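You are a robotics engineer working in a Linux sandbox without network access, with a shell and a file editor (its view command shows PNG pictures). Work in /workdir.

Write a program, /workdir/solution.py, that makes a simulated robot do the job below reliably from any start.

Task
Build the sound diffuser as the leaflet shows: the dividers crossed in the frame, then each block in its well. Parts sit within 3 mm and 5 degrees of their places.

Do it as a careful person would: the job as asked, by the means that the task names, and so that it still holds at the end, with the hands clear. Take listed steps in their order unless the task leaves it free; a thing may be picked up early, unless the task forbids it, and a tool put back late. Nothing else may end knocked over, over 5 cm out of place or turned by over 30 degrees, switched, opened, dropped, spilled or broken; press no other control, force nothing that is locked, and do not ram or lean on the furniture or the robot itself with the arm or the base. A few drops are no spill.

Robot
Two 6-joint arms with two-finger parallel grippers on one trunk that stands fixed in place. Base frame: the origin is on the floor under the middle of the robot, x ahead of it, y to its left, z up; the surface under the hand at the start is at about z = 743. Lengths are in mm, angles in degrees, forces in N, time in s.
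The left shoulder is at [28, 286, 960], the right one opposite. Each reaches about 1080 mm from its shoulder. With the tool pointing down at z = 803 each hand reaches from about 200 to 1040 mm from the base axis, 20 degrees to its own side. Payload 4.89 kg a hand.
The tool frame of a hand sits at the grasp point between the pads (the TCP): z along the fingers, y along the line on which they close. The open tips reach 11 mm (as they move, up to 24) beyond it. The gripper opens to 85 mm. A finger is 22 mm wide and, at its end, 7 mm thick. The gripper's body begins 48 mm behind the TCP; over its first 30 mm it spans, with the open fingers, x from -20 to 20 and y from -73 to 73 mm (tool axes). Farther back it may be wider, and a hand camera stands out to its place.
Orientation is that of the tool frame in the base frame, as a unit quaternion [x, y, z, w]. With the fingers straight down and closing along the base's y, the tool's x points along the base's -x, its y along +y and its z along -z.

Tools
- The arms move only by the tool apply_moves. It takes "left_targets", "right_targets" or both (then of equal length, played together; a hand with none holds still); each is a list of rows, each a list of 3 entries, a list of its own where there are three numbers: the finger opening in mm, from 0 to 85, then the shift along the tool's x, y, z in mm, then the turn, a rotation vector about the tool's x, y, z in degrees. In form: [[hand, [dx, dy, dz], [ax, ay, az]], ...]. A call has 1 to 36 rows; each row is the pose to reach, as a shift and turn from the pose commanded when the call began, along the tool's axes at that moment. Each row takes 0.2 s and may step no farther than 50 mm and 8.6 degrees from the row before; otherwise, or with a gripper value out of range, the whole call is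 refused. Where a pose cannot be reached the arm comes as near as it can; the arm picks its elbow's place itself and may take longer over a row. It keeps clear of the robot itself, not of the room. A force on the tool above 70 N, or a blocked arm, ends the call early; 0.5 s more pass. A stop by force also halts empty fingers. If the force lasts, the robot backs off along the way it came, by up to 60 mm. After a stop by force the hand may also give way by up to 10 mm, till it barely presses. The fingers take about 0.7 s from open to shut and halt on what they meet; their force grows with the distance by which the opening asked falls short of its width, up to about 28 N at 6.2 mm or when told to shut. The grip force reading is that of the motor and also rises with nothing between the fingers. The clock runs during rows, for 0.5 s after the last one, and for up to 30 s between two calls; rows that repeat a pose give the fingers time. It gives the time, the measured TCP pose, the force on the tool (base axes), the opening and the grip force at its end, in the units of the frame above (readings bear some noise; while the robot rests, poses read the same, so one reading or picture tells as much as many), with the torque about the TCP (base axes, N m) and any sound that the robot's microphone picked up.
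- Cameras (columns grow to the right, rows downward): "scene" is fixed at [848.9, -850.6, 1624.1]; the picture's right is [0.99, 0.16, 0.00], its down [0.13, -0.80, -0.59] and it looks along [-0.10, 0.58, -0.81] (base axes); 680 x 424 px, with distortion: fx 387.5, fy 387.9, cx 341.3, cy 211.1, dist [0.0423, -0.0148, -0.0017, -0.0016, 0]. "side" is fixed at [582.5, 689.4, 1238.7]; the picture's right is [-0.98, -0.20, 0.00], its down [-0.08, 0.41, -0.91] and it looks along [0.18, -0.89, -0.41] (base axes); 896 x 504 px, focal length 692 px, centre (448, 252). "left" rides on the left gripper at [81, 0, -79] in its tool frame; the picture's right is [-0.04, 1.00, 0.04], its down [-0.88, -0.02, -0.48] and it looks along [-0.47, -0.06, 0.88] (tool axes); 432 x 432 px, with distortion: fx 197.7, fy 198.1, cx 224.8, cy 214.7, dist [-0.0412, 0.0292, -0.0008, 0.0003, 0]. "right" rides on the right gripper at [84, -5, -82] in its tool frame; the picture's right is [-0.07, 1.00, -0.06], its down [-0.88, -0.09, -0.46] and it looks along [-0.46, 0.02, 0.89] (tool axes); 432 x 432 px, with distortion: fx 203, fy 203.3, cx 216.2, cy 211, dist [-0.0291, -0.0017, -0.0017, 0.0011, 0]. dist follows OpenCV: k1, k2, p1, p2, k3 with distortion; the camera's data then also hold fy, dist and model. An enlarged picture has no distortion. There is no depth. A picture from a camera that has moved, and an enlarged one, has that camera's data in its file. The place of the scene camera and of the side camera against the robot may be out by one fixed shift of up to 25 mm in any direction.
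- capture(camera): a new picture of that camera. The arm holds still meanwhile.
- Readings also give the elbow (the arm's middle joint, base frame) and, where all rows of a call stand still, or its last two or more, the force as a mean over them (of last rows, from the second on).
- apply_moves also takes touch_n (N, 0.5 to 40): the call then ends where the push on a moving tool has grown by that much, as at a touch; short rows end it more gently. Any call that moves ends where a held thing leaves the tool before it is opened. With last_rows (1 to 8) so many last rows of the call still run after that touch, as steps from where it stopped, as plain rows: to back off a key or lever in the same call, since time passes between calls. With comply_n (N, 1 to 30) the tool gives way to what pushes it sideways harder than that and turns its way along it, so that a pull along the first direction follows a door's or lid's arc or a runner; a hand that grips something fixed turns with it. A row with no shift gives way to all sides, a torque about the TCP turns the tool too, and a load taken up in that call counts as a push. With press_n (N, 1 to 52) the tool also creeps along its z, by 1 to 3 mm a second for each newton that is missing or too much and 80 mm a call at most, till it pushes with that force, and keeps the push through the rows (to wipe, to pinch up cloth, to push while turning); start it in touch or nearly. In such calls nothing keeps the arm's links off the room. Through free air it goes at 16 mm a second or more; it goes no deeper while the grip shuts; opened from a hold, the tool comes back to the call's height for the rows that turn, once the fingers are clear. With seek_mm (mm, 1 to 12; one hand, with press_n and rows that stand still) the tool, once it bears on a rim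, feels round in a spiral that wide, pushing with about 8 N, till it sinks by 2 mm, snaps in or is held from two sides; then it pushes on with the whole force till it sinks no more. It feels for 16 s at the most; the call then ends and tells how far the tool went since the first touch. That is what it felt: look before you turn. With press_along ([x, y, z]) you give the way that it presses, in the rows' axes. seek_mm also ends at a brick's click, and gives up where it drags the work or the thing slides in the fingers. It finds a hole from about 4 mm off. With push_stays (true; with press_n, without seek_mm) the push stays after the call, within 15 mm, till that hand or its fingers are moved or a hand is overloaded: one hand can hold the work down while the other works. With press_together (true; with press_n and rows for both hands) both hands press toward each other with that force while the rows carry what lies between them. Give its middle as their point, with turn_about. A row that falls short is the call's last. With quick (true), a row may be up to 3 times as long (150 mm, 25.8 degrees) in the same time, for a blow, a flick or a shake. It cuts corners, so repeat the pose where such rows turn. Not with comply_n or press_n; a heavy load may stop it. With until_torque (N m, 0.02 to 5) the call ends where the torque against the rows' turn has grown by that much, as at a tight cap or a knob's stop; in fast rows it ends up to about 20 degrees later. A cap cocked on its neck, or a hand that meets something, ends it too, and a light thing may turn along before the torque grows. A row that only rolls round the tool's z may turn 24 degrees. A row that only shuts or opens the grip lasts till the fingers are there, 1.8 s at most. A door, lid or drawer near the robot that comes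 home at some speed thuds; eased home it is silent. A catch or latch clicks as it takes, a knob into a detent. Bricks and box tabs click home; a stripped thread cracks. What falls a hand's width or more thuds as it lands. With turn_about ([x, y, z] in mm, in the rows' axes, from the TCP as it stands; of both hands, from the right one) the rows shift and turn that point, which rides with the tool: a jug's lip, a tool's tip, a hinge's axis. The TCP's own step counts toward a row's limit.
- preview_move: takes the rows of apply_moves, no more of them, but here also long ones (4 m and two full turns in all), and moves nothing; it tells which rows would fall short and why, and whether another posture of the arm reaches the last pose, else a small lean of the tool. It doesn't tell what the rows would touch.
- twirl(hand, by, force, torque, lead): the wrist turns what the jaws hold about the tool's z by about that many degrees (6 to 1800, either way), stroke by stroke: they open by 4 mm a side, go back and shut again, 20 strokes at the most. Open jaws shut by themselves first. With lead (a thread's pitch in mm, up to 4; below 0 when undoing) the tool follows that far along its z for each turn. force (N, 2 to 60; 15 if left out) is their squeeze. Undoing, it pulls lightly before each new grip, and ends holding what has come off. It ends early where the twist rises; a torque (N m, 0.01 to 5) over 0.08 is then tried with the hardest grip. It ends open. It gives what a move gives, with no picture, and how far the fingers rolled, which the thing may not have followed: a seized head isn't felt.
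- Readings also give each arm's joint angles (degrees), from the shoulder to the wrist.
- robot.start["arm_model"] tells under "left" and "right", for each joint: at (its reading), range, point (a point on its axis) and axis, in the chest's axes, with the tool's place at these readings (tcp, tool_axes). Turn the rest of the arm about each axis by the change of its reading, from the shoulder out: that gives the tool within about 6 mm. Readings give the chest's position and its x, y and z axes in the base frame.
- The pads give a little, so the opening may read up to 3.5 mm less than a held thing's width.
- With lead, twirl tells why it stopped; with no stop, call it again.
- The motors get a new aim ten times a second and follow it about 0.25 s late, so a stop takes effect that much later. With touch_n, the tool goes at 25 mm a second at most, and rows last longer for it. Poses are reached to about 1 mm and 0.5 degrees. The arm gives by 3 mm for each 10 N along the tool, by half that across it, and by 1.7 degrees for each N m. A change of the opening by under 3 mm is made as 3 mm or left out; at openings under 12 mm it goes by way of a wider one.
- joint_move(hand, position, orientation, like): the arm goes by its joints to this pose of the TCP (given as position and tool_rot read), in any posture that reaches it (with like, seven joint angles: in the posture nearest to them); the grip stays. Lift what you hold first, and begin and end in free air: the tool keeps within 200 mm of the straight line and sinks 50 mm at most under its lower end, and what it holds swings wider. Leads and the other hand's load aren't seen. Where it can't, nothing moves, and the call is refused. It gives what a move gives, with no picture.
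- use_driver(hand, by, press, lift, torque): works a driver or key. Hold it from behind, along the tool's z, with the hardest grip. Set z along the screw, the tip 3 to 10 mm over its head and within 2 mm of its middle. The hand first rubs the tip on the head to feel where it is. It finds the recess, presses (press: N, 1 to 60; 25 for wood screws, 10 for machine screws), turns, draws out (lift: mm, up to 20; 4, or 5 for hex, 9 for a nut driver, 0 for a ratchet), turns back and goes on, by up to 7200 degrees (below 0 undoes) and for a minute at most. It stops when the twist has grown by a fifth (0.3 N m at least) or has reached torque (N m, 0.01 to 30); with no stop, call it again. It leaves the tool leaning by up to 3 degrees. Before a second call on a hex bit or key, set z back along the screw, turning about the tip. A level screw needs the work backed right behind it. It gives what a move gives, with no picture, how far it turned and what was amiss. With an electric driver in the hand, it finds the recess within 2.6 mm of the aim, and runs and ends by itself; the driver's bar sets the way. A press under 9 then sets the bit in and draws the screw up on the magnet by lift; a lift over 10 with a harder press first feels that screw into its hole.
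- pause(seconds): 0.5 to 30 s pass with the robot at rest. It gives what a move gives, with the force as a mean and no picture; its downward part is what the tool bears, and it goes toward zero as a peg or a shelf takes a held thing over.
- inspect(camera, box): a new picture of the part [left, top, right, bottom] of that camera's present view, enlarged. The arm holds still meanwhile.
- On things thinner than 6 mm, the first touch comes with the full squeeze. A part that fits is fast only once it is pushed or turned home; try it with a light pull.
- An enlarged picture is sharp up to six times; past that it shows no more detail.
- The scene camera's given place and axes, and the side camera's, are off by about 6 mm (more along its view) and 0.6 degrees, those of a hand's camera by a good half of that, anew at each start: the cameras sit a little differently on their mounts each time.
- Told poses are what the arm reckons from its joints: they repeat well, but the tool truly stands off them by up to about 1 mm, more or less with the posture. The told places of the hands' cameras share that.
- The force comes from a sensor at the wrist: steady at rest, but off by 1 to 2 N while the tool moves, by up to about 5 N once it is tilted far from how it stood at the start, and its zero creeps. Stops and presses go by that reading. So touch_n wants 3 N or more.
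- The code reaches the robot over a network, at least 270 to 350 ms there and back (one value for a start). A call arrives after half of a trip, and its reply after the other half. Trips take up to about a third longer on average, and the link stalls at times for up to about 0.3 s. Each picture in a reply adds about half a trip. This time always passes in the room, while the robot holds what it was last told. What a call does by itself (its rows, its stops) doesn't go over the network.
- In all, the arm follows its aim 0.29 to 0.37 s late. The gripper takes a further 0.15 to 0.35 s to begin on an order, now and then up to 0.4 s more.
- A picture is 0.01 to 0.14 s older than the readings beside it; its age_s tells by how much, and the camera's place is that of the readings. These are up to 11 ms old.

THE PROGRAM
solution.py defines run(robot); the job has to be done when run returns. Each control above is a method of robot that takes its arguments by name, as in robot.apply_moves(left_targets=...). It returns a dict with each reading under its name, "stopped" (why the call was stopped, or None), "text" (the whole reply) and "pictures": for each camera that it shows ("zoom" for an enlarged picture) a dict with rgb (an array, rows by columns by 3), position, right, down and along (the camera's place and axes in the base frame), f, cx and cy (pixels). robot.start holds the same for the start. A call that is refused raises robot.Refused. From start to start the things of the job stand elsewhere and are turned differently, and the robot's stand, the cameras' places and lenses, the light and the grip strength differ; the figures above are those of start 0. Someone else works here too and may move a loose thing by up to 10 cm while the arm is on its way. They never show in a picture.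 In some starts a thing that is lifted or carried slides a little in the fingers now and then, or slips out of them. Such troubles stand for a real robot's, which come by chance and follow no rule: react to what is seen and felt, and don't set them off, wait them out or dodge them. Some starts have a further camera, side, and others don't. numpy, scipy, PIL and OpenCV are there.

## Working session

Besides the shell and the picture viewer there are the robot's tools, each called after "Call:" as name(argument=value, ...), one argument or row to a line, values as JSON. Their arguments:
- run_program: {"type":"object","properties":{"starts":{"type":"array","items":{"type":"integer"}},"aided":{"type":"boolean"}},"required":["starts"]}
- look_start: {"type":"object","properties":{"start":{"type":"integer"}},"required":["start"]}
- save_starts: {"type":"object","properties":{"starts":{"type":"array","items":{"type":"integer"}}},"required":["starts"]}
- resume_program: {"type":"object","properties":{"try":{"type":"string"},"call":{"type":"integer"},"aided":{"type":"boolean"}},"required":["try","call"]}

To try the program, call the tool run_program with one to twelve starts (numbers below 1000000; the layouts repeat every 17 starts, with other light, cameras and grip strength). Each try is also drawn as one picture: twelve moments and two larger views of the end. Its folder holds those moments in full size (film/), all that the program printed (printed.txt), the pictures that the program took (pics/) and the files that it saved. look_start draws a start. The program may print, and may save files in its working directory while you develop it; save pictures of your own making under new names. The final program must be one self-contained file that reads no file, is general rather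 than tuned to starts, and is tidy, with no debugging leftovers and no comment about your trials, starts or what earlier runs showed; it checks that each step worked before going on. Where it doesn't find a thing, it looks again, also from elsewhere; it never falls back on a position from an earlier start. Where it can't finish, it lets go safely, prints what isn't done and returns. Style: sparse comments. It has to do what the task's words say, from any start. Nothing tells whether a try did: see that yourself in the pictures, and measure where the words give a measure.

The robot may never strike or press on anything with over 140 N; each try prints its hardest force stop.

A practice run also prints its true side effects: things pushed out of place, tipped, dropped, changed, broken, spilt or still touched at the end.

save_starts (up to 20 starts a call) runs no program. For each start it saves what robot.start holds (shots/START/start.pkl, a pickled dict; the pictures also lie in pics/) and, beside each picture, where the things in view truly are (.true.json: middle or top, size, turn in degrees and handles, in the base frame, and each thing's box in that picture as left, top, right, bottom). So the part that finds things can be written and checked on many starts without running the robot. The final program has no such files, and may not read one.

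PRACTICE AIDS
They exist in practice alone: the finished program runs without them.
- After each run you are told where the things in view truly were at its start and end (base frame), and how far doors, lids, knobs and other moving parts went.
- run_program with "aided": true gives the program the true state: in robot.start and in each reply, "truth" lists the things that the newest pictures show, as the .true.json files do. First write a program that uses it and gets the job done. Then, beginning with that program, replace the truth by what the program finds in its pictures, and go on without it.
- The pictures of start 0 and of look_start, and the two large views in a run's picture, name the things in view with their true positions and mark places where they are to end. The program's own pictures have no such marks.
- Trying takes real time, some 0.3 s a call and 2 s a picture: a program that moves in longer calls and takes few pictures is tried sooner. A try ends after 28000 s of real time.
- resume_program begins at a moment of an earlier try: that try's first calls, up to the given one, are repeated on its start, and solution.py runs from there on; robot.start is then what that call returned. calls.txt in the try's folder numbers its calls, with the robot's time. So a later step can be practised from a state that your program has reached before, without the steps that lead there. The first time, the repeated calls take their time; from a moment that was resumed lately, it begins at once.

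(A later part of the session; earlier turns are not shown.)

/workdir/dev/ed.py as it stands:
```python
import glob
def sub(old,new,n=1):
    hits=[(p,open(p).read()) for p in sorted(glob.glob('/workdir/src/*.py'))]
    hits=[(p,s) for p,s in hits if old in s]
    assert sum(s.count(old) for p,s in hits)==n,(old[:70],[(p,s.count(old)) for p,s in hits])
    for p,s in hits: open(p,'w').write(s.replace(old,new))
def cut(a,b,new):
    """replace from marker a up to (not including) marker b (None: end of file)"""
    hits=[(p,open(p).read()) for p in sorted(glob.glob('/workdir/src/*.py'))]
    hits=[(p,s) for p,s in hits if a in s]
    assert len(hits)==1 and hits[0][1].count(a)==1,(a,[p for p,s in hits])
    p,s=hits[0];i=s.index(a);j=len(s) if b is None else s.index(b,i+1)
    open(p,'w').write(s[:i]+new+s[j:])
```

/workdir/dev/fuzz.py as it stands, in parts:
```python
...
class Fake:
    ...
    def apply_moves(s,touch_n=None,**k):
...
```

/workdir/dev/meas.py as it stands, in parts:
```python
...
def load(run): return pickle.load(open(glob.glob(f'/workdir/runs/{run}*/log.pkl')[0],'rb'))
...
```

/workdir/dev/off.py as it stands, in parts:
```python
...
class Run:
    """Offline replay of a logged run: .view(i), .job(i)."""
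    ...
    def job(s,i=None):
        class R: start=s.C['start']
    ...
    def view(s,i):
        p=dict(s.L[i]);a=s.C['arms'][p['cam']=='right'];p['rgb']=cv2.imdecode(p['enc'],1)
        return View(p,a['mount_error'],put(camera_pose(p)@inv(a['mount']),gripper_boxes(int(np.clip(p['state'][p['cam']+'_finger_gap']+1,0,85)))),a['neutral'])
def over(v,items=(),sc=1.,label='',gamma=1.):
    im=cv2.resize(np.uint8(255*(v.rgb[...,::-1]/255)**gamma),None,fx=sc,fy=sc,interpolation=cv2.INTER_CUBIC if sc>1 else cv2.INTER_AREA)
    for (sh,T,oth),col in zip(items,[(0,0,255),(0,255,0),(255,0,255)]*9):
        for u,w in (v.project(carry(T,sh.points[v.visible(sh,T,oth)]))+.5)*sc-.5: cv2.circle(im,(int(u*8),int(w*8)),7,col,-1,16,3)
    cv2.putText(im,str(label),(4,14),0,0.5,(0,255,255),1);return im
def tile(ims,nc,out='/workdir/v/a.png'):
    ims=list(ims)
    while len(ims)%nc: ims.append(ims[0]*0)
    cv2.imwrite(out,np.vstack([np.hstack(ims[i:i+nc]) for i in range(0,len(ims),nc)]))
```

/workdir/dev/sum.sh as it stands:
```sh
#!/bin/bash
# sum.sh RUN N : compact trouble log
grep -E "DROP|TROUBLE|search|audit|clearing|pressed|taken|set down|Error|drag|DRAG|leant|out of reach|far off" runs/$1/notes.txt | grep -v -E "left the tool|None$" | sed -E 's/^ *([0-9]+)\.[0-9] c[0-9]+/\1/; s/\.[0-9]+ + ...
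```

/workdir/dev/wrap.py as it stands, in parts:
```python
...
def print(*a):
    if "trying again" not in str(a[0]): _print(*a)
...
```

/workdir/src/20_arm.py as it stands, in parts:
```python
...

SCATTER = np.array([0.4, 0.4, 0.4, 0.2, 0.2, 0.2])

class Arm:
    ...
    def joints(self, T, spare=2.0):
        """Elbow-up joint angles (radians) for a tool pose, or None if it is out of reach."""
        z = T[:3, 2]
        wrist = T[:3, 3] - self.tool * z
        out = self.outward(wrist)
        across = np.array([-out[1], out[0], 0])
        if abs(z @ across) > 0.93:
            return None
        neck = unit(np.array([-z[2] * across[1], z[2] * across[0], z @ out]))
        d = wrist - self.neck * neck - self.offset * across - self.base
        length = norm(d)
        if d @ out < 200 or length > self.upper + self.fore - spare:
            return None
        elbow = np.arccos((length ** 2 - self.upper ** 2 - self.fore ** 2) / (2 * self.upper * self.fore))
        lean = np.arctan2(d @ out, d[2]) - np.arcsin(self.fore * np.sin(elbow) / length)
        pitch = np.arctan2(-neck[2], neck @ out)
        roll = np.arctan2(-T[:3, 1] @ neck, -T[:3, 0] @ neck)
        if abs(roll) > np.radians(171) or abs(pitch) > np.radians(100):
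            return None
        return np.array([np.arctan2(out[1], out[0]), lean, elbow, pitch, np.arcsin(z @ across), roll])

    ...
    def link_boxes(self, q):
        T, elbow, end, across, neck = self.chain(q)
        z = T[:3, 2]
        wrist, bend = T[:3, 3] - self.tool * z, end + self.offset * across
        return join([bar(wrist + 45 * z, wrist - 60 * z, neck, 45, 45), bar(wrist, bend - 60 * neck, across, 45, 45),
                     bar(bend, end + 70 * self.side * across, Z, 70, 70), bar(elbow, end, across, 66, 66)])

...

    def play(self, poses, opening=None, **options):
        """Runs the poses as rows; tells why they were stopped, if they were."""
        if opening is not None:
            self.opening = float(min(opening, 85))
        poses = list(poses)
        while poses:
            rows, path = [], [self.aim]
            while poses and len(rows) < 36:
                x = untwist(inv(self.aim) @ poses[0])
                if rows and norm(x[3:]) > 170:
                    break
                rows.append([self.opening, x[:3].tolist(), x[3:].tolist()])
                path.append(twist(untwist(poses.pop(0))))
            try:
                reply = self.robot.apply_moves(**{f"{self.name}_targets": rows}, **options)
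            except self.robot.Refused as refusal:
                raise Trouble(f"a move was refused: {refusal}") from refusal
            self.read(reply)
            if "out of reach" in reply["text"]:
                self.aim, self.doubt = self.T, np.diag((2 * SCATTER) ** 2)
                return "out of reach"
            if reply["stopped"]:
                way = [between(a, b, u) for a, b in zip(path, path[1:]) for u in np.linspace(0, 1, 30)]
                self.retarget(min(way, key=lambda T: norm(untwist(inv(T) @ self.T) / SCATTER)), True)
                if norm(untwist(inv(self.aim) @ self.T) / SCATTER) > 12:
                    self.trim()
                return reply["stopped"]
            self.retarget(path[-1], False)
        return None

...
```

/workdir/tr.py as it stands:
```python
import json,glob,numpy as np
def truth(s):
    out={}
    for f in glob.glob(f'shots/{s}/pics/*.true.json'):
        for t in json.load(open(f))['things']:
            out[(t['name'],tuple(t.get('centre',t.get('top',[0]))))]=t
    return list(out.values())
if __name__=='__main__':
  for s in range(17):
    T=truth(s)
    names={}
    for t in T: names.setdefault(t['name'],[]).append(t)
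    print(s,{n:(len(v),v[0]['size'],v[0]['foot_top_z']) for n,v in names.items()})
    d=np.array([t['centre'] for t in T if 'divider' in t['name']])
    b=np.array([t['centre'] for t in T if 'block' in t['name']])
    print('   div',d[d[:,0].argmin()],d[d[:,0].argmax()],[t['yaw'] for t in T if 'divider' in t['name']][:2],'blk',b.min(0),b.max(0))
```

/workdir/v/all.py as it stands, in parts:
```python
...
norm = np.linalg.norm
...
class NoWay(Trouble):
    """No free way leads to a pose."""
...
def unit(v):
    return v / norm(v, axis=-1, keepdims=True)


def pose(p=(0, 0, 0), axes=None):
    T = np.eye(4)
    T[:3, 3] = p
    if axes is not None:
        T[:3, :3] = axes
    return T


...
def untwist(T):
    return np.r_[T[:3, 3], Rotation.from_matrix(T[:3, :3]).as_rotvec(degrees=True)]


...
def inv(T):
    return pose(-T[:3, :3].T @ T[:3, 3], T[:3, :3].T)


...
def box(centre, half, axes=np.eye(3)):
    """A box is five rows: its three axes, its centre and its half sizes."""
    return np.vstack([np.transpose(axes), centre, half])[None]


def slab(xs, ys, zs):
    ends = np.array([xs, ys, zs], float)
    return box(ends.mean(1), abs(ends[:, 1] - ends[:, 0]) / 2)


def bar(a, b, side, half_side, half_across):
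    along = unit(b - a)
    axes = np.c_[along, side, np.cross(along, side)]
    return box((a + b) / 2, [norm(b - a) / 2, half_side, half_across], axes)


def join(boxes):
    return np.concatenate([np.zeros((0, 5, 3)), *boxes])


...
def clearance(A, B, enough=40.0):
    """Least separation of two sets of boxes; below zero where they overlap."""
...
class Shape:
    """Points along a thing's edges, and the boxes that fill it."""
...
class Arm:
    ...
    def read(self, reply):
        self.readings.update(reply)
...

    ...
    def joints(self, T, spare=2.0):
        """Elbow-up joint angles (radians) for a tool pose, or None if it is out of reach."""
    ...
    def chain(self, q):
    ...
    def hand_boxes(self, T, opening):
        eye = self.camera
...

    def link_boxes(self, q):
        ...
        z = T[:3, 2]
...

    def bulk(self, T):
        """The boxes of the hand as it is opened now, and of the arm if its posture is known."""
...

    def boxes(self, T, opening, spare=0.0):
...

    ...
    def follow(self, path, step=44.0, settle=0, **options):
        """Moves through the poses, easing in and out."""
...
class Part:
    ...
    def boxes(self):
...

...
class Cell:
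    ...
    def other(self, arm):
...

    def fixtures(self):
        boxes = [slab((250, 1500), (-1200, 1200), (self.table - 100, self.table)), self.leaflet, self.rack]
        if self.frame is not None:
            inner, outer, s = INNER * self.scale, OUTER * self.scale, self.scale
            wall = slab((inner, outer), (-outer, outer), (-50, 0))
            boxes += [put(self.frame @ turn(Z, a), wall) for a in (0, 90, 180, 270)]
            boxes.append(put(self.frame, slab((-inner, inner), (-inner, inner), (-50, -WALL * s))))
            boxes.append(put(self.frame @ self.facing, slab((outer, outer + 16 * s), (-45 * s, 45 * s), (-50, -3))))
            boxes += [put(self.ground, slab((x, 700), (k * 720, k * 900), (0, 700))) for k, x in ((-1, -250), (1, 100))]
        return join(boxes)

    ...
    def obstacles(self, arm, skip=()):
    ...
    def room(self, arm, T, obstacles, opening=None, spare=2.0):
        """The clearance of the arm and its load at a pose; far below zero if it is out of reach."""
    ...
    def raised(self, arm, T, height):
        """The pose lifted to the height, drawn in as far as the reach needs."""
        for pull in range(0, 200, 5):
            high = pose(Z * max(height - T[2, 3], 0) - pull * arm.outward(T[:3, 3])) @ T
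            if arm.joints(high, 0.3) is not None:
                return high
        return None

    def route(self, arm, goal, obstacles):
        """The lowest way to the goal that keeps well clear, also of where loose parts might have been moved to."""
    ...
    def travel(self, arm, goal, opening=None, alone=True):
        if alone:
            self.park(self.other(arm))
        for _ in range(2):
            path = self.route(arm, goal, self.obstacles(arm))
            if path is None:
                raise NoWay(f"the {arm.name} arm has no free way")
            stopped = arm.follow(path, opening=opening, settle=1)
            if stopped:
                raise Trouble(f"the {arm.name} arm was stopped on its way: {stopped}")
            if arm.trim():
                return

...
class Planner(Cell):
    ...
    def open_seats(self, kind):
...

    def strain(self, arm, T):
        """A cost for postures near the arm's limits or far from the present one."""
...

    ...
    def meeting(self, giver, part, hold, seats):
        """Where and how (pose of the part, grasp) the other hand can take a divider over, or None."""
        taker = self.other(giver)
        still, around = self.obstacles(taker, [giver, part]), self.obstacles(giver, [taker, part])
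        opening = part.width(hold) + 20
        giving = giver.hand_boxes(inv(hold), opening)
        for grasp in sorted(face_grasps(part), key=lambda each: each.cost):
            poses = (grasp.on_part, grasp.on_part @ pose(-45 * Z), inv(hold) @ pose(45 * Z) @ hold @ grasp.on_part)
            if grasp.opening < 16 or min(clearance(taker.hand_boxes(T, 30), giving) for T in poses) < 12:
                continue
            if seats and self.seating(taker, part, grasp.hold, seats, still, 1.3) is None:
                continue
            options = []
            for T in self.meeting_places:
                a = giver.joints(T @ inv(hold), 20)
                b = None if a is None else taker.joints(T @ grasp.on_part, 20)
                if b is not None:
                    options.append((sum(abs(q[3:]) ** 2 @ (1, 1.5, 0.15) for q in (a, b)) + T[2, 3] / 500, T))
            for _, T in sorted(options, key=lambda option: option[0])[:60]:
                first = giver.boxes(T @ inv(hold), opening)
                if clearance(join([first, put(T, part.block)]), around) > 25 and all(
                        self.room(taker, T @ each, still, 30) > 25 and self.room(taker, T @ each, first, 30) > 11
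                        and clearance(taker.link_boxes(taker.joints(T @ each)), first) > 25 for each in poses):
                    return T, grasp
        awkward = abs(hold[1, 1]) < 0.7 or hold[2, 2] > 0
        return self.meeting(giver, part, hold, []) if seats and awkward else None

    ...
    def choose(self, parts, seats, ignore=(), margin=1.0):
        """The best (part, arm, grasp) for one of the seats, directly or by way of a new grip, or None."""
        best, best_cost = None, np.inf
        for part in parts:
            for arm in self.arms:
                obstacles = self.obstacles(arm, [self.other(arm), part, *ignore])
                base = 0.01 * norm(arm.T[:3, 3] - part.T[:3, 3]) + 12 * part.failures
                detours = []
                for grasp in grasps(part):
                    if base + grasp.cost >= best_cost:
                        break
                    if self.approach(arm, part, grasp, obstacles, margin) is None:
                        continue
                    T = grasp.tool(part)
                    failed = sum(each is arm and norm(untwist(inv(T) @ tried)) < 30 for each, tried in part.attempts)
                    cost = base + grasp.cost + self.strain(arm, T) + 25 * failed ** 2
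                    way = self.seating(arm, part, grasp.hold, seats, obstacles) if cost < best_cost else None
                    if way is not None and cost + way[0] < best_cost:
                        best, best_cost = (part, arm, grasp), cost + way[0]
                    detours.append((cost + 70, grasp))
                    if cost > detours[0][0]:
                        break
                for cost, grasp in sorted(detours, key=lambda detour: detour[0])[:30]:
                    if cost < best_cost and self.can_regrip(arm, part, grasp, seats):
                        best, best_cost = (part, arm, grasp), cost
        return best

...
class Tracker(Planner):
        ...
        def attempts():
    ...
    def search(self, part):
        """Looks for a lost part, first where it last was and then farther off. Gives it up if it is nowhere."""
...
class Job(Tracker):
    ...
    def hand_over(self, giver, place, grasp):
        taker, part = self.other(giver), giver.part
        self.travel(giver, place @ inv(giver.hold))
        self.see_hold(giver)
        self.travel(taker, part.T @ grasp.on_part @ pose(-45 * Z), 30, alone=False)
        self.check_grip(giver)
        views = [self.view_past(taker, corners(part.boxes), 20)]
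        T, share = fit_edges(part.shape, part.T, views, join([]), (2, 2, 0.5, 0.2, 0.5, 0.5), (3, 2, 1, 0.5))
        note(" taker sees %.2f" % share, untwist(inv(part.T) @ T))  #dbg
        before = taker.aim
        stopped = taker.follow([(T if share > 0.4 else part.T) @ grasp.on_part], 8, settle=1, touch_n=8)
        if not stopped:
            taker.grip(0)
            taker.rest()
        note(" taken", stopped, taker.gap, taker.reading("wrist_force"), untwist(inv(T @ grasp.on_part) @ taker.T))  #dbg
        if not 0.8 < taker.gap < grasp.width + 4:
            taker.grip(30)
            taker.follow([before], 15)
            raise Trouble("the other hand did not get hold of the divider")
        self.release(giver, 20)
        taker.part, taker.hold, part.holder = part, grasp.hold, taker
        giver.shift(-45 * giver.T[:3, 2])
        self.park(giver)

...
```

```bash
cd /workdir && cat > dev/t21.py <<'E'
exec(open('dev/off.py').read())
r=Run('015_start9')
for i in (71,73):
    c=r.job(i);L,R=c.arms;part=R.part;part.T=R.T@R.hold
    c0=r.job(i-1);m=c0.meeting(c0.arms[1],c0.arms[1].part,c0.arms[1].hold,c0.open_seats(part.kind))
    goal=part.T@m[1].on_part@pose(-45*Z);print('goal',goal[:3,3],'next',r.job(i+1).arms[0].T[:3,3],c.room(L,goal,c.obstacles(L)),c.room(L,goal,c.obstacles(L),30))
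    path=c.route(L,goal,c.obstacles(L));P=[]
    L.play=lambda poses,**k:P.extend(poses)
    L.follow(path,settle=1)
    for k,T in enumerate(P):
        A,B=L.boxes(T,30),R.bulk(R.T)
        M=np.array([[clearance(A[a:a+1],B[b:b+1],200) for b in range(len(B))] for a in range(len(A))])
        if k>9: print(k+1,T[:3,3],round(M.min()),[int(x) for x in np.unravel_index(M.argmin(),M.shape)])
E
python3 dev/t21.py
```

```text
goal [514.45   7.18 974.59] next [ 514.3    7.9 1067.6] 28.63929546623987 26.40977910739578
11 [ 549.76  122.89 1084.54] 47 [7, 11]
12 [ 542.06   81.77 1091.64] 43 [10, 14]
13 [ 529.6    41.9  1099.06] 52 [10, 14]
14 [ 514.45    7.18 1101.95] 64 [7, 15]
15 [ 514.45    7.18 1059.5 ] 44 [7, 6]
16 [ 514.45    7.18 1017.04] 32 [7, 6]
17 [514.45   7.18 988.74] 26 [7, 5]
18 [514.45   7.18 974.59] 26 [7, 5]
19 [514.45   7.18 974.59] 26 [7, 5]
goal [523.94  -9.75 984.6 ] next [ 524.2   -7.  1087.8] 28.46999590905818 26.260948987734555
11 [ 551.9   158.53 1085.04] 90 [2, 14]
12 [ 551.72  116.75 1089.67] 63 [2, 14]
13 [ 547.14   75.26 1094.67] 44 [7, 11]
14 [ 538.36   34.47 1099.9 ] 58 [10, 14]
15 [ 525.64   -5.23 1105.28] 47 [13, 16]
16 [ 523.94   -9.75 1068.71] 36 [13, 16]
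17 [ 523.94   -9.75 1026.66] 32 [13, 16]
18 [523.94  -9.75 998.62] 31 [7, 5]
19 [523.94  -9.75 984.6 ] 26 [7, 5]
20 [523.94  -9.75 984.6 ] 26 [7, 5]
```

```bash
cd /workdir && cat > dev/t23.py <<'E'
exec(open('dev/off.py').read())
import re
D=pickle.load(open('runs/016_start0/probe.pkl','rb'))
class R: start=D['start']
c=Job(R);O=D['out']
print([(a.offset,a.side,a.upper,a.fore,a.neck,a.tool) for a in c.arms])
def first(o):
    m=re.search(r'\(row (\d+): ([^;]*); short by ([0-9.]+) mm and ([0-9.]+)',o['text'])
    return None if not m else (int(m[1])-1,m[2],float(m[3]),float(m[4]))
def upper(a,q):
    T,elbow,end,across,neck=a.chain(q);side=-138*a.side*across;u=60*unit(elbow-a.base)
    return bar(a.base+side-u,elbow+side+u,across,70,60)
def feats(a,T,op,o=None):
    q=a.joints(T,0.001)
    if q is None: return None
    H,K=a.hand_boxes(T,op),a.link_boxes(q)[:4];U=upper(a,q);b=c.other(a)
    beam=slab((-100,180),(-560,560),(600,797));pole=slab((-60,40),(-40,40),(797,1500))
    col=lambda a:box(a.base-Z*45,(75,75,120))
    f=[clearance(H,K[3:],99),clearance(join([H,K[:2]]),U,99),clearance(join([H,K[:3]]),col(a),99),clearance(join([H,K]),beam,99),clearance(join([H,K,U]),pole,199)]
    if o: 
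        qb=b.joints(o['other']);f.append(clearance(join([H,K,U]),join([b.hand_boxes(o['other'],o['ogap']),b.link_boxes(qb),upper(b,qb),col(b)]),99))
    return np.round(f)
ok=[]
print('fore upper col beam pole other')
for o in O:
    f=first(o);a=c.arms[o['arm']=='right'];n=len(o['poses']) if not f else f[0]
    if f and 'meet' in f[1] and f[3]<20 and (o['tag']=='self' or 'body' in f[1]): print(f[1][-8:],feats(a,o['poses'][n-1],o['op'],o),feats(a,o['poses'][n],o['op'],o),f[2:])
    if o['tag']=='self': ok+=[x for x in (feats(a,T,o['op'],o) for T in o['poses'][:n][::-1][:6:2]) if x is not None]
print(np.percentile(ok,[0,.3,1,3,10],axis=0))
a=c.arms[1];j=[-45,52.8,0,147.8,235.3,37.2,130.8];q=np.radians([j[0],j[1],j[3],j[1]+j[3]-j[4],90-j[5],-j[6]]);T=a.chain(q)[0];print(T[:3,3],feats(a,T,60))
E
python3 dev/t23.py
```

```text
[(np.float64(-134.04412000000002), np.float64(1.0), np.float64(425.045657650857), np.float64(392.0397669442476), np.float64(100.00665000000002), np.float64(242.02967999999998)), (np.float64(134.0025), np.float64(-1.0), np.float64(424.9983412902284), np.float64(391.98674713365926), np.float64(99.96478000000002), np.float64(242.06279))]
fore upper col beam pole other
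t's body [ 13.  99.  92.  99. 163.  99.] [ 10.  99.  91.  99. 164.  99.] (5.0, 5.0)
t's body [ 47.  99.  99.  99. -57.  99.] [ 46.  99.  99.  99. -70.  99.] (7.0, 2.0)
t's body [ 20.  99.  99.  99. 107.  99.] [ 18.  99.  99.  99. 102.  99.] (9.0, 2.0)
ther arm [ 60.  99.  99.  26.   4. -22.] [ 59.  99.  99.  15.  -2. -44.] (13.0, 2.0)
ther arm [-14.  99.  99.  99.  29. -42.] [-16.  99.  99.  99.  31. -55.] (8.0, 2.0)
t's body [ 42.  77.  92. -43. 127.  99.] [ 38.  70.  84. -56. 123.  99.] (15.0, 2.0)
t's body [ 18.  99.  94.  -3. -69.  99.] [ 16.  99.  93.  -9. -63.  99.] (12.0, 3.0)
t's body [ 20.  99.  99.  99. 131.  99.] [ 20.  99.  99.  99. 128.  99.] (9.0, 3.0)
t's body [ 47.  99.  94.  99. 137.  99.] [ 44.  99.  92.  99. 138.  99.] (7.0, 4.0)
t's body [-10.  99.  99.   2. -68. -24.] [-10.  99.  99. -12. -82. -28.] (6.0, 1.0)
t's body [ 10.  99.  90.  94. 199.  99.] [ 11.  99.  88.  88. 199.  99.] (4.0, 1.0)
t's body [  3.  99.  99. -29.  23.  99.] [  1.  99.  99. -48.  14.  99.] (20.0, 3.0)
ther arm [ 43.  99.  99.  99.  13. -38.] [ 43.  99.  99.  99.   4. -57.] (22.0, 4.0)
ther arm [  5.  99.  99.  99.   1. -28.] [  1.  99.  99.  99.  -9. -46.] (13.0, 2.0)
ther arm [ 30.  99.  99.  99. -33. -54.] [ 29.  99.  99.  99. -37. -78.] (24.0, 2.0)
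t's body [14. 84. 92. -5. 63. 99.] [ 10.  77.  87. -11.  56.  99.] (9.0, 2.0)
t's body [  5.  99.  99.  99. 117. -17.] [  4.  99.  99.  99. 115. -16.] (4.0, 1.0)
[[-25.     1.    27.   -43.   -70.   -54.  ]
 [-12.51  26.99  33.    -8.5  -49.55 -23.01]
 [ -2.01  53.    41.99  17.93 -21.01  16.97]
 [  8.    80.97  59.97  43.    15.97  58.97]
 [ 25.    99.    86.    94.    69.    99.  ]]
[ 549.97 -447.78  786.72] [ 83.  79.  25. -17. 199.]
```

```bash
cd /workdir && sed -n '400,432p' runs/015_start0/notes.txt | cut -c1-170; cat > dev/t21.py <<'E'
exec(open('dev/off.py').read())
r=Run('015_start0');print(len(r.L))
c=r.job(len(r.L)-1);L,R=c.arms
print(R.T,r.L[-1]['state']['right_joint angles'],r.L[-1]['tag'])
for p in c.parts:
    if p.seat is None: print(p.kind,None if p.T is None else untwist(p.T))
E
python3 dev/t21.py; grep -c "no free way" runs/015_start0/notes.txt; grep -n -m3 -B6 "no free way" runs/015_start0/notes.txt | cut -c1-170; tail -5 runs/015_start0/notes.txt | cut -c1-170
```

```text
1389.3 c720 p291 search medium 0 170 5 0.8 [ 580.25 -435.78  765.85   57.69   84.85   84.85]
1399.4 c725 p294 pick medium right [ 580.25 -435.78  765.85] share 0.88 moved [ 0.   -0.33 -0.22 -0.    0.02  0.  ] lean 0.0 cost 30.0
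1404.0 c727 p294   !! {'right hand out of reach, approached as far as the arm can': "row 5 (row 5: the arm would meet the robot's body; short by 4.0 mm and 0.0 degrees)"}
1404.0 c727 p294  down [15.35 -0.05 -9.01  0.01  0.19 -0.24] [ 1.7 -2.9  1.6] [-45.   52.8   0.  147.8 235.3  37.2 130.8]
1404.0 c727 p294  shut 59.3 0.0 [ 1.7 -2.9  1.6] [0.2  0.3  0.42] [15.35 -0.05 -9.01  0.01  0.19 -0.24]
1407.7 c729 p294 TROUBLE the fingers did not close on a medium part
1432.1 c742 p299  locate 0.07c 0.07c 0.28c 0.06c
1432.1 c742 p299  locate 0.28cx 0.50cx 0.82 0.23cx
1432.1 c742 p299 search medium 0 170 5 0.82 [ 580.2  -435.77  765.8    57.71   84.83   84.83]
1441.7 c747 p302 pick medium right [ 580.2  -435.77  765.8 ] share 0.87 moved [ 0.05 -0.57 -0.16 -0.    0.05  0.  ] lean 0.0 cost 30.0
1446.2 c749 p302   !! {'right hand out of reach, approached as far as the arm can': "row 5 (row 5: the arm would meet the robot's body; short by 4.0 mm and 0.0 degrees)"}
1446.2 c749 p302  down [15.55  0.61 -8.43  0.11 -0.17 -0.29] [ 2.  -3.1  2.5] [-44.8  52.5   0.  147.7 234.6  37.5 130.6]
1446.2 c749 p302  shut 59.3 0.1 [ 2.  -3.1  2.5] [0.16 0.43 0.45] [15.55  0.61 -8.43  0.11 -0.17 -0.29]
1450.0 c751 p302 TROUBLE the fingers did not close on a medium part
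1455.3 c754 p302 TROUBLE the right arm has no free way
1461.1 c756 p302 TROUBLE the right arm has no free way
1464.0 c758 p302 TROUBLE the right arm has no free way
1466.9 c760 p302 TROUBLE the right arm has no free way
1469.7 c762 p302 TROUBLE the right arm has no free way
1472.6 c764 p302 TROUBLE the right arm has no free way
1475.5 c766 p302 TROUBLE the right arm has no free way
1478.4 c768 p302 TROUBLE the right arm has no free way
1481.9 c770 p302 TROUBLE the right arm has no free way
1485.3 c772 p302 TROUBLE the right arm has no free way
1488.9 c774 p302 TROUBLE the right arm has no free way
1492.3 c776 p302 TROUBLE the right arm has no free way
1495.5 c778 p302 TROUBLE the right arm has no free way
1498.8 c780 p302 TROUBLE the right arm has no free way
1502.2 c782 p302 TROUBLE the right arm has no free way
1505.3 c784 p302 TROUBLE the right arm has no free way
1508.3 c786 p302 TROUBLE the right arm has no free way
1512.0 c788 p302 TROUBLE the right arm has no free way
1515.9 c790 p302 TROUBLE the right arm has no free way
303
[[   0.46    0.37    0.8   550.21]
 [   0.19   -0.93    0.32 -447.41]
 [   0.87    0.     -0.5   826.13]
 [   0.      0.      0.      1.  ]] [-44.8, 42.3, 0.0, 150.1, 226.9, 37.5, 130.6] 1442
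tall [ 923.91 -425.82  795.87   -0.01   -0.01   37.15]
tall [ 569.5  -310.21  796.33    0.     -0.     25.31]
medium [ 580.2  -435.77  765.8    57.71   84.83   84.83]
medium [ 638.97 -619.34  782.88   -0.      0.     63.87]
medium [ 957.35 -349.19  783.01   -0.01   -0.     69.85]
tall [ 844.69 -556.31  796.08   -0.     -0.     16.97]
tall [ 666.24 -467.57  796.27   -0.01    0.     64.99]
medium [ 826.74 -641.78  782.56   -0.      0.     -3.69]
56
408-1432.1 c742 p299 search medium 0 170 5 0.82 [ 580.2  -435.77  765.8    57.71   84.83   84.83]
409-1441.7 c747 p302 pick medium right [ 580.2  -435.77  765.8 ] share 0.87 moved [ 0.05 -0.57 -0.16 -0.    0.05  0.  ] lean 0.0 cost 30.0
410-1446.2 c749 p302   !! {'right hand out of reach, approached as far as the arm can': "row 5 (row 5: the arm would meet the robot's body; short by 4.0 mm and 0.0 degree
411-1446.2 c749 p302  down [15.55  0.61 -8.43  0.11 -0.17 -0.29] [ 2.  -3.1  2.5] [-44.8  52.5   0.  147.7 234.6  37.5 130.6]
412-1446.2 c749 p302  shut 59.3 0.1 [ 2.  -3.1  2.5] [0.16 0.43 0.45] [15.55  0.61 -8.43  0.11 -0.17 -0.29]
413-1450.0 c751 p302 TROUBLE the fingers did not close on a medium part
414:1455.3 c754 p302 TROUBLE the right arm has no free way
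415:1461.1 c756 p302 TROUBLE the right arm has no free way
416:1464.0 c758 p302 TROUBLE the right arm has no free way
1632.5 c856 p302 TROUBLE the right arm has no free way
1636.5 c858 p302 TROUBLE the right arm has no free way
1640.6 c860 p302 TROUBLE the right arm has no free way
1644.1 c862 p302 TROUBLE the right arm has no free way
1646.9 c864 p302 TROUBLE the right arm has no free way
```

```bash
cd /workdir && cat > /tmp/e.py <<'E'
exec(open('dev/ed.py').read())
sub("        if abs(z @ across) > 0.93:\n","        if not -0.93 < self.side * z @ across < 0.79:\n")
sub("        if d @ out < 200 or length","        if d @ out < 200 or out[0] < 0.45 or length")
sub("""        wrist, bend = T[:3, 3] - self.tool * z, end + self.offset * across
""","""        wrist, bend = T[:3, 3] - self.tool * z, end + self.offset * across
        shoulder, up = self.base + self.offset * across, unit(elbow - self.base)
""")
sub("""Z, 70, 70), bar(elbow, end, across, 66, 66)])""","""Z, 70, 70), bar(elbow, end, across, 66, 66),
                     bar(shoulder - 60 * up, shoulder + (self.upper + 60) * up, across, 74, 60)])""")
sub("""self.table)), self.leaflet, self.rack]""","""self.table)), TRUNK, self.leaflet, self.rack]""")
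sub("""SCATTER = np.array(""","""TRUNK = join([slab((-100, 183), (-560, 560), (600, 799)), slab((-60, 10), (-25, 25), (799, 1500))])
SCATTER = np.array(""")
sub("""        \"\"\"The pose lifted to the height, drawn in as far as the reach needs.\"\"\"
        for pull in range(0, 200, 5):""","""        \"\"\"The pose lifted to the height, drawn in or pushed out as far as the reach needs.\"\"\"
        for pull in sorted(range(-60, 200, 5), key=abs):""")
sub("""    def play(self, poses, opening=None, **options):""","""    def play(self, poses, opening=None, preview=False, **options):""")
sub("""            try:
                reply = self.robot.apply_moves(**{f"{self.name}_targets": rows}, **options)
""","""            targets = {f"{self.name}_targets": rows}
            try:
                if preview and "would meet" in self.robot.preview_move(**targets)["text"]:
                    raise NoWay(f"the {self.name} arm would meet the robot")
                reply = self.robot.apply_moves(**targets, **options)
""")
sub("""            stopped = arm.follow(path, opening=opening, settle=1)""","""            stopped = arm.follow(path, opening=opening, settle=1, preview=True)""")
sub("""                    options.append((sum(abs(q[3:]) ** 2 @ (1, 1.5, 0.15) for q in (a, b)) + T[2, 3] / 500, T))""",
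"""                    bent = sum(abs(q[3:]) ** 2 @ (1, 1.5, 0.15) for q in (a, b))
                    options.append((bent + T[2, 3] / 500 + 3 * part.failed(taker, T @ grasp.on_part), T))""")
sub("""                    failed = sum(each is arm and norm(untwist(inv(T) @ tried)) < 30 for each, tried in part.attempts)
                    cost = base + grasp.cost + self.strain(arm, T) + 25 * failed ** 2""","""                    cost = base + grasp.cost + self.strain(arm, T) + 25 * part.failed(arm, T) ** 2""")
sub("""        taker, part = self.other(giver), giver.part
""","""        taker, part = self.other(giver), giver.part
        part.attempts.append((taker, place @ grasp.on_part))
""")
E
python3 /tmp/e.py; grep -n "class Part" -A62 src/40_find.py; grep -n "self.offset = " src/20_arm.py; grep -n -E "DROP|pick|down|shut|TROUBLE|search|drag" runs/015_start7/notes.txt | sed -n '1,200p' | grep -A42 -m1 DROP | cut -c1-190
```

```text
3:class Part:
4-    """A divider or block. While it is lost it has no pose, only the pose that it last had."""
5-
6-    def __init__(self, kind, T, scale):
7-        self.kind, self.T, self.last = kind, T, T
8-        self.shape, self.half = part_shape(kind, scale), np.array(SIZES[kind]) * scale / 2
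9-        self.block = box((0, 0, 0), self.half)
10-        self.holder, self.seat, self.failures, self.attempts = None, None, 0, []
11-
12-    @property
13-    def boxes(self):
14-        return put(self.T, self.block)
15-
16-    @property
17-    def resting(self):
18-        return self.holder is None and self.T is not None
19-
20-    @property
21-    def loose(self):
22-        return self.resting and self.seat is None
23-
24-    def width(self, hold):
25-        across = abs(hold[1, :3])
26-        return 2 * (across * (across > 0.2)) @ self.half
27-
28-    def lose(self):
29-        if self.holder is not None:
30-            self.holder.part = None
31-        if self.T is not None:
32-            self.last = self.T
33-        self.T, self.holder, self.seat = None, None, None
34-
35-
36-def mosaic(views, images, masks, points):
37-    """The mean of the images at the points, leaving out what the masks hide, and how many views saw each."""
38-    total, weights, count = 0, 1e-6, 0
39-    for view, image, mask in zip(views, images, masks):
40-        uv = view.project(points)
41-        seen = view.within(uv) & (sample(np.uint8(mask), uv, cv2.INTER_NEAREST) == 0)
42-        weight = np.float32(seen * np.minimum(view.density(points), 1.5))[(...,) + (None,) * (image.ndim - 2)]
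43-        total, weights, count = total + weight * sample(image, uv), weights + weight, count + seen
44-    return total / weights, count
45-
46-
47-def rectangles(image, length, width, angles, rim, most):
48-    """The best places (score, column, row, angle) of a rectangle that is brighter than all around it."""
49-    rows, columns = image.shape
50-    size = int(np.hypot(rows, columns)) + 1
51-    best, best_angle = np.full(image.shape, -1, np.float32), np.zeros(image.shape)
52-
53-    def mean(turned, w, h):
54-        return cv2.blur(turned, (max(int(w), 1) | 1, max(int(h), 1) | 1))
55-
56-    for angle in angles:
57-        M = cv2.getRotationMatrix2D((columns / 2, rows / 2), angle, 1)
58-        M[:, 2] += (size - columns) / 2, (size - rows) / 2
59-        turned = cv2.warpAffine(image, M, (size, size), borderMode=cv2.BORDER_REPLICATE)
60-        sides = [np.roll(mean(turned, length, rim), s * int((width + rim) / 2 + 1.5), 0) for s in (-1, 1)]
61-        ends = [np.roll(mean(turned, rim, width), s * int((length + rim) / 2 + 1.5), 1) for s in (-1, 1)]
62-        around = (length * (0.25 * sum(sides) + 0.5 * np.maximum(*sides)) + width * 0.5 * sum(ends)) / (length + width)
63-        score = cv2.warpAffine(mean(turned, length - 1, width - 1) - around, M, (columns, rows),
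64-                               flags=cv2.INTER_LINEAR | cv2.WARP_INVERSE_MAP)
65-        best_angle[score > best] = angle
36:        self.offset = (point[5] - point[0]) @ axis[1]
98: 299.3 c169 p78 DROP upper [747.02 386.33 872.3   -0.33   0.1   85.37] height 125.82
100: 304.4 c172 p78 TROUBLE the left arm was stopped on its way: the held thing left the tool
101: 308.8 c175 p78 TROUBLE a upper part slipped from the fingers
105: 331.3 c187 p83 search upper 0 170 5 0.86 [760.3  375.75 749.88  78.2   58.3   55.91]
108: 356.1 c191 p83  dragged upper [14.34 47.9   0.  ] [-2.2 -1.2  3.7] -0.76
112: 378.2 c203 p88 search upper 0 170 5 0.86 [761.24 378.69 748.38 -57.4   77.05 -83.69]
113: 399.5 c208 p91 pick upper left [761.24 378.69 748.38] share 0.90 moved [-0.25 -1.5  -0.1  -0.21 -0.01 -0.26] lean 0.0 cost 10.0
115: 404.3 c210 p91  down [-0.63 -0.27 -4.82  0.16 -0.2   0.1 ] [-1.1  1.4  1.8] [-10.4  42.7   0.   90.5 137.7  87.9  63.3]
116: 404.3 c210 p91  shut 43.7 0.2 [-1.1  1.4  1.8] [-0.17 -0.08  0.  ] [-0.63 -0.27 -4.82  0.16 -0.2   0.1 ]
117: 408.0 c212 p91 TROUBLE the fingers did not close on a upper part
121: 433.0 c225 p96 search upper 0 170 5 0.87 [761.41 378.73 748.38 -57.57  77.32 -83.45]
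122: 453.6 c230 p99 pick upper left [761.41 378.73 748.38] share 0.90 moved [ 0.68 -1.2   0.09 -0.2   0.03 -0.36] lean 0.0 cost 10.0
124: 458.6 c232 p99  down [-0.3  -0.12 -5.13 -0.13  0.34  0.25] [-2.   1.5  2.1] [  -6.2   41.7    0.    92.5  138.4   88.5 -112.8]
125: 458.6 c232 p99  shut 43.7 0.5 [-2.   1.5  2.1] [-0.13 -0.14 -0.01] [-0.3  -0.12 -5.13 -0.13  0.34  0.25]
126: 462.3 c234 p99 TROUBLE the fingers did not close on a upper part
130: 485.6 c247 p104 search upper 0 170 5 0.86 [761.34 378.63 748.55 -57.28  76.9  -83.75]
131: 507.3 c252 p107 pick upper left [761.34 378.63 748.55] share 0.90 moved [-0.46 -1.34 -0.53 -0.25 -0.01 -0.32] lean 0.0 cost 10.0
133: 512.3 c254 p107  down [ 0.21  0.18 -4.57 -0.43 -0.01  0.01] [-1.2  1.4  2.3] [ -6.4  41.6   0.   92.6 138.4  88.2  67.3]
134: 512.3 c254 p107  shut 43.7 0.4 [-1.2  1.4  2.3] [-0.12 -0.04  0.01] [ 0.21  0.18 -4.57 -0.43 -0.01  0.01]
135: 515.9 c256 p107 TROUBLE the fingers did not close on a upper part
139: 541.1 c269 p112 search upper 0 170 5 0.87 [761.32 378.62 748.88  73.75  55.09  58.33]
140: 561.2 c274 p115 pick upper left [761.32 378.62 748.88] share 0.92 moved [-0.62  0.45  0.37  0.3   0.05  0.09] lean 0.0 cost 10.0
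142: 566.1 c276 p115  down [-0.53 -0.27 -4.14 -0.18 -0.01  0.04] [-0.3  1.1  2.1] [  -9.9   43.2    0.    88.9  134.8   88.8 -116.2]
143: 566.1 c276 p115  shut 43.9 0.4 [-0.3  1.1  2.1] [-0.16 -0.05  0.01] [-0.53 -0.27 -4.14 -0.18 -0.01  0.04]
144: 569.8 c278 p115 TROUBLE the fingers did not close on a upper part
148: 592.9 c291 p120 search upper 0 170 5 0.86 [761.17 378.6  748.83 -58.08  77.83 -83.22]
149: 615.2 c296 p123 pick upper left [761.17 378.6  748.83] share 0.89 moved [-0.04 -1.09 -0.04 -0.21 -0.02 -0.2 ] lean 0.0 cost 28.0
151: 620.1 c298 p123  down [ 0.42 -0.79 -4.32  0.11  0.18  0.02] [-0.7  0.9  1.5] [-13.5  44.3   0.   86.8 134.5  87.9  60.2]
152: 620.1 c298 p123  shut 43.7 0.1 [-0.7  0.9  1.5] [-0.14 -0.08  0.  ] [ 0.42 -0.79 -4.32  0.11  0.18  0.02]
153: 623.7 c300 p123 TROUBLE the fingers did not close on a upper part
157: 648.6 c313 p128 search upper 0 170 5 0.86 [761.1  378.67 748.93 -57.91  77.62 -83.36]
158: 670.0 c318 p131 pick upper left [761.1  378.67 748.93] share 0.90 moved [ 0.62 -0.35  0.3  -0.34  0.01 -0.18] lean 0.0 cost 28.0
160: 675.0 c320 p131  down [ 0.17  0.43 -4.84  0.22  0.11 -0.01] [-1.5  1.1  1.5] [ -13.3   44.4    0.    86.6  134.3   88.3 -119.6]
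161: 675.0 c320 p131  shut 43.2 0.7 [-1.5  1.1  1.5] [-0.12 -0.12  0.01] [ 0.17  0.43 -4.84  0.22  0.11 -0.01]
162: 678.8 c322 p131 TROUBLE the fingers did not close on a upper part
166: 702.1 c335 p136 search upper 0 170 5 0.86 [761.32 378.67 748.58  72.9   54.37  58.83]
167: 721.6 c340 p139 pick upper left [698.04 406.48 751.69] share 0.90 moved [-0.2  -0.18 -0.38 -0.   -0.   -0.01] lean 0 cost 0.0
168: 727.5 c342 p139  down [-0.43 -0.25 -0.14 -0.07 -0.08 -0.22] [-0.7  0.3  0.5] [-13.1  36.3   0.  100.4 136.8  89.9 -95.7]
169: 730.9 c344 p139  shut 4.8 42.0 [-0.4  0.5  0.6] [-0.06 -0.08  0.03] [-0.33 -0.24 -0.14 -0.07 -0.08  0.18]
186: 762.3 c367 p153 pick upper left [660.58 407.56 751.68] share 0.94 moved [ 0.38  0.   -0.34  0.    0.   -0.01] lean 0 cost 0.0
187: 767.9 c369 p153  down [-0.1   0.11  0.59 -0.01  0.16  0.13] [-0.9  0.8  1. ] [ -9.5  33.5   0.  105.9 139.4  89.8  88.1]
188: 771.3 c371 p153  shut 4.8 41.7 [-0.8  0.9  1.1] [-0.15 -0.12  0.01] [-0.1   0.11  0.59 -0.01  0.16  0.13]
191: 776.3 c374 p154 DROP upper [711.35 346.91 911.41   0.04   0.15  74.88] height 165.25
```

```bash
cd /workdir && cat > /tmp/e.py <<'E'
exec(open('dev/ed.py').read())
sub("""    def lose(self):""","""    def failed(self, arm, T):
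        \"\"\"How often the arm has gone for it in vain with about this tool pose.\"\"\"
        return sum(each is arm and norm(untwist(inv(T) @ tried)) < 30 for each, tried in self.attempts)

    def lose(self):""")
E
python3 /tmp/e.py; cat dev/t14.py; python3 dev/t14.py 015_start7:85:86:88:91 015_start15:$(grep -m1 "dragged" runs/015_start15/notes.txt | sed -E 's/.* p([0-9]+) .*/\1/'); dev/sum.sh 015_start15 14
```

```text
exec(open('/workdir/dev/off.py').read())
ims=[]
for a in sys.argv[1:]:
    d,*idx=a.split(':');r=Run(d)
    for i in map(int,idx):
        c=r.job(min(i+1,len(r.L)-1));c0=r.job(i);it=[]
        for p in c.parts:
            if p.T is not None and p.seat is None:
                T=p.T if p.holder is None else c0.arms[c.arms.index(p.holder)].T@p.holder.hold
                it.append((p.shape,T,join([])))
        ims.append(over(r.view(i),it,0.9,d[9:]+' %d'%i))
tile(ims,4)
815 p136 search lower 0 141.29 5 0.74 [911 299 746 98 -96 -44.22]
837 p136 dragged lower [-26.27 42.54 0. ] [-0 -0 -0.9] 3.52
859 p141 search lower 0 170 5 0.76 [911.75 299 746 101 -98 -42.17]
881 p141 dragged lower [-26.32 42.51 0. ] [-0 0. -0.9] 3.62
902 p146 search lower 0 170 5 0.74 [912.65 300 745 92 -90 -50.43]
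929 p151 search lower 0 141.29 5 0.74 [911 299 746 -96 -99 46.27]
957 p151 dragged lower [-72.66 68.71 0. ] [-0 0. -1.3] 5.4
979 p156 search lower 0 170 5 0.72 [912.38 299 745 -87 -90 54.75]
1005 p161 search lower 0 141.29 5 0.75 [911 300. 747 99 -96 -44.13]
1027 p161 dragged lower [-26.26 42.55 0. ] [ 0. 0 -0.7] 3.04
1049 p166 search lower 0 170 5 0.71 [912.54 299 745 91 -88 -52.43]
1075 p171 search lower 0 141.29 5 0.73 [ 911 300 747 -97 -100 44.92]
1098 p171 dragged lower [-26.22 42.57 0. ] [-0 -0 -1.3] 3.3
1120 p176 search lower 0 170 5 0.76 [911.63 299 747 101 -98 -42.31]
```

View /workdir/v/a.png

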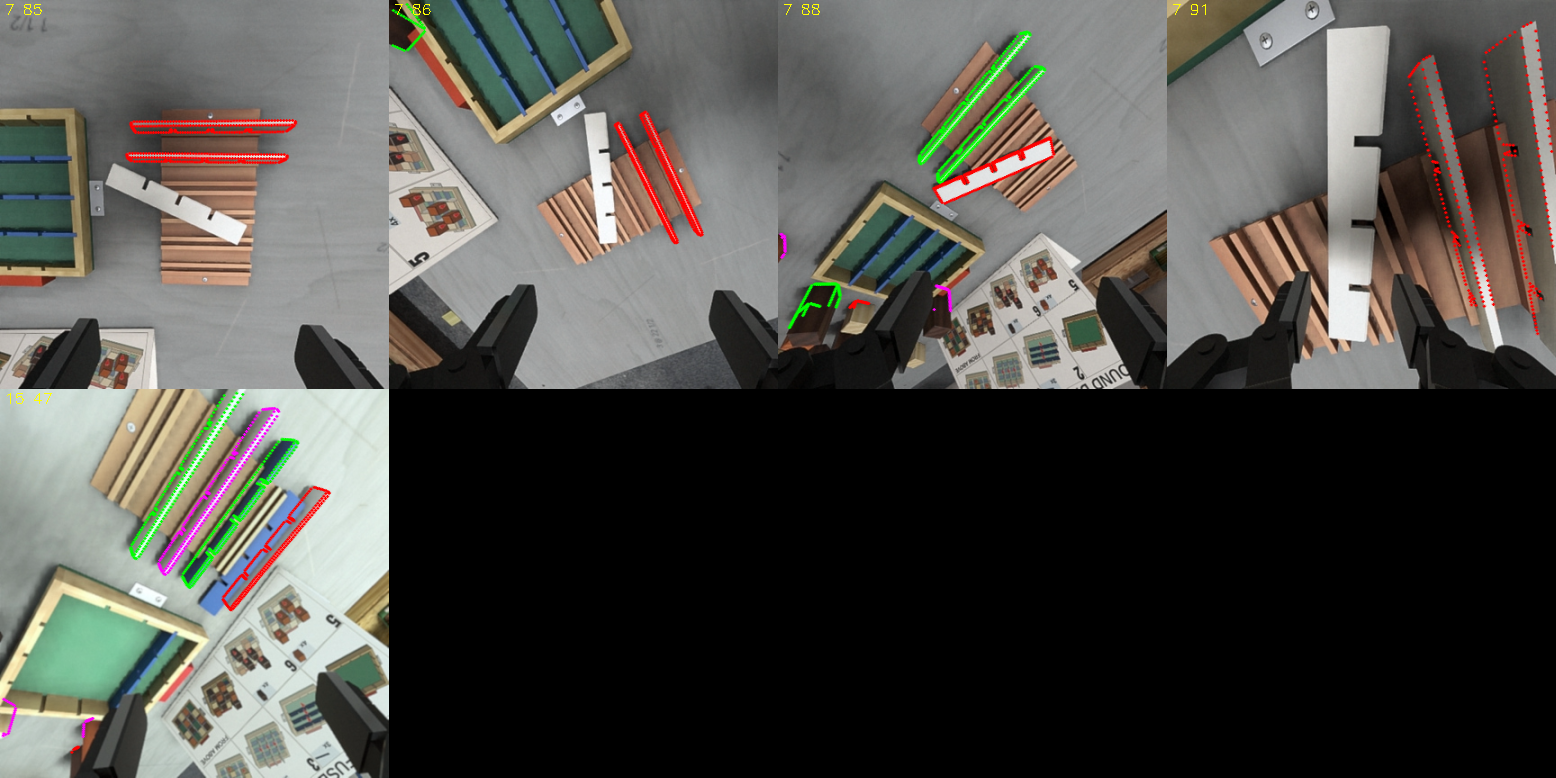

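```bash
cd /workdir && cat > dev/t21.py <<'E'
exec(open('dev/off.py').read())
ims=[]
for n,i in (('015_start7',85),('015_start7',91),('015_start15',47)):
    r=Run(n);c=r.job(i);s=c.scale;B=c.rack[0];T=pose(B[3]-Z*B[4,2],B[:3].T);hx=B[4,0]-15
    e=[]
    for k in range(6):
        x=-hx+k*hx*2/5
        for dx in(-9*s,9*s): e.append(((x+dx,-60*s,15*s),(x+dx,60*s,15*s)))
        for y in(-60*s,60*s): e.append(((x-9*s,y,15*s),(x+9*s,y,15*s)))
    for x in (-hx-19*s,hx+19*s): e.append(((x,-60*s,6*s),(x,60*s,6*s)))
    sh=Shape(e,[box((0,0,-50),(1,1,1))],1.,spacing=2.5)
    ims.append(over(r.view(i),[(sh,T,join([]))],1.3))
tile(ims,3)
E
python3 dev/t21.py
```

```text
(no output)
```

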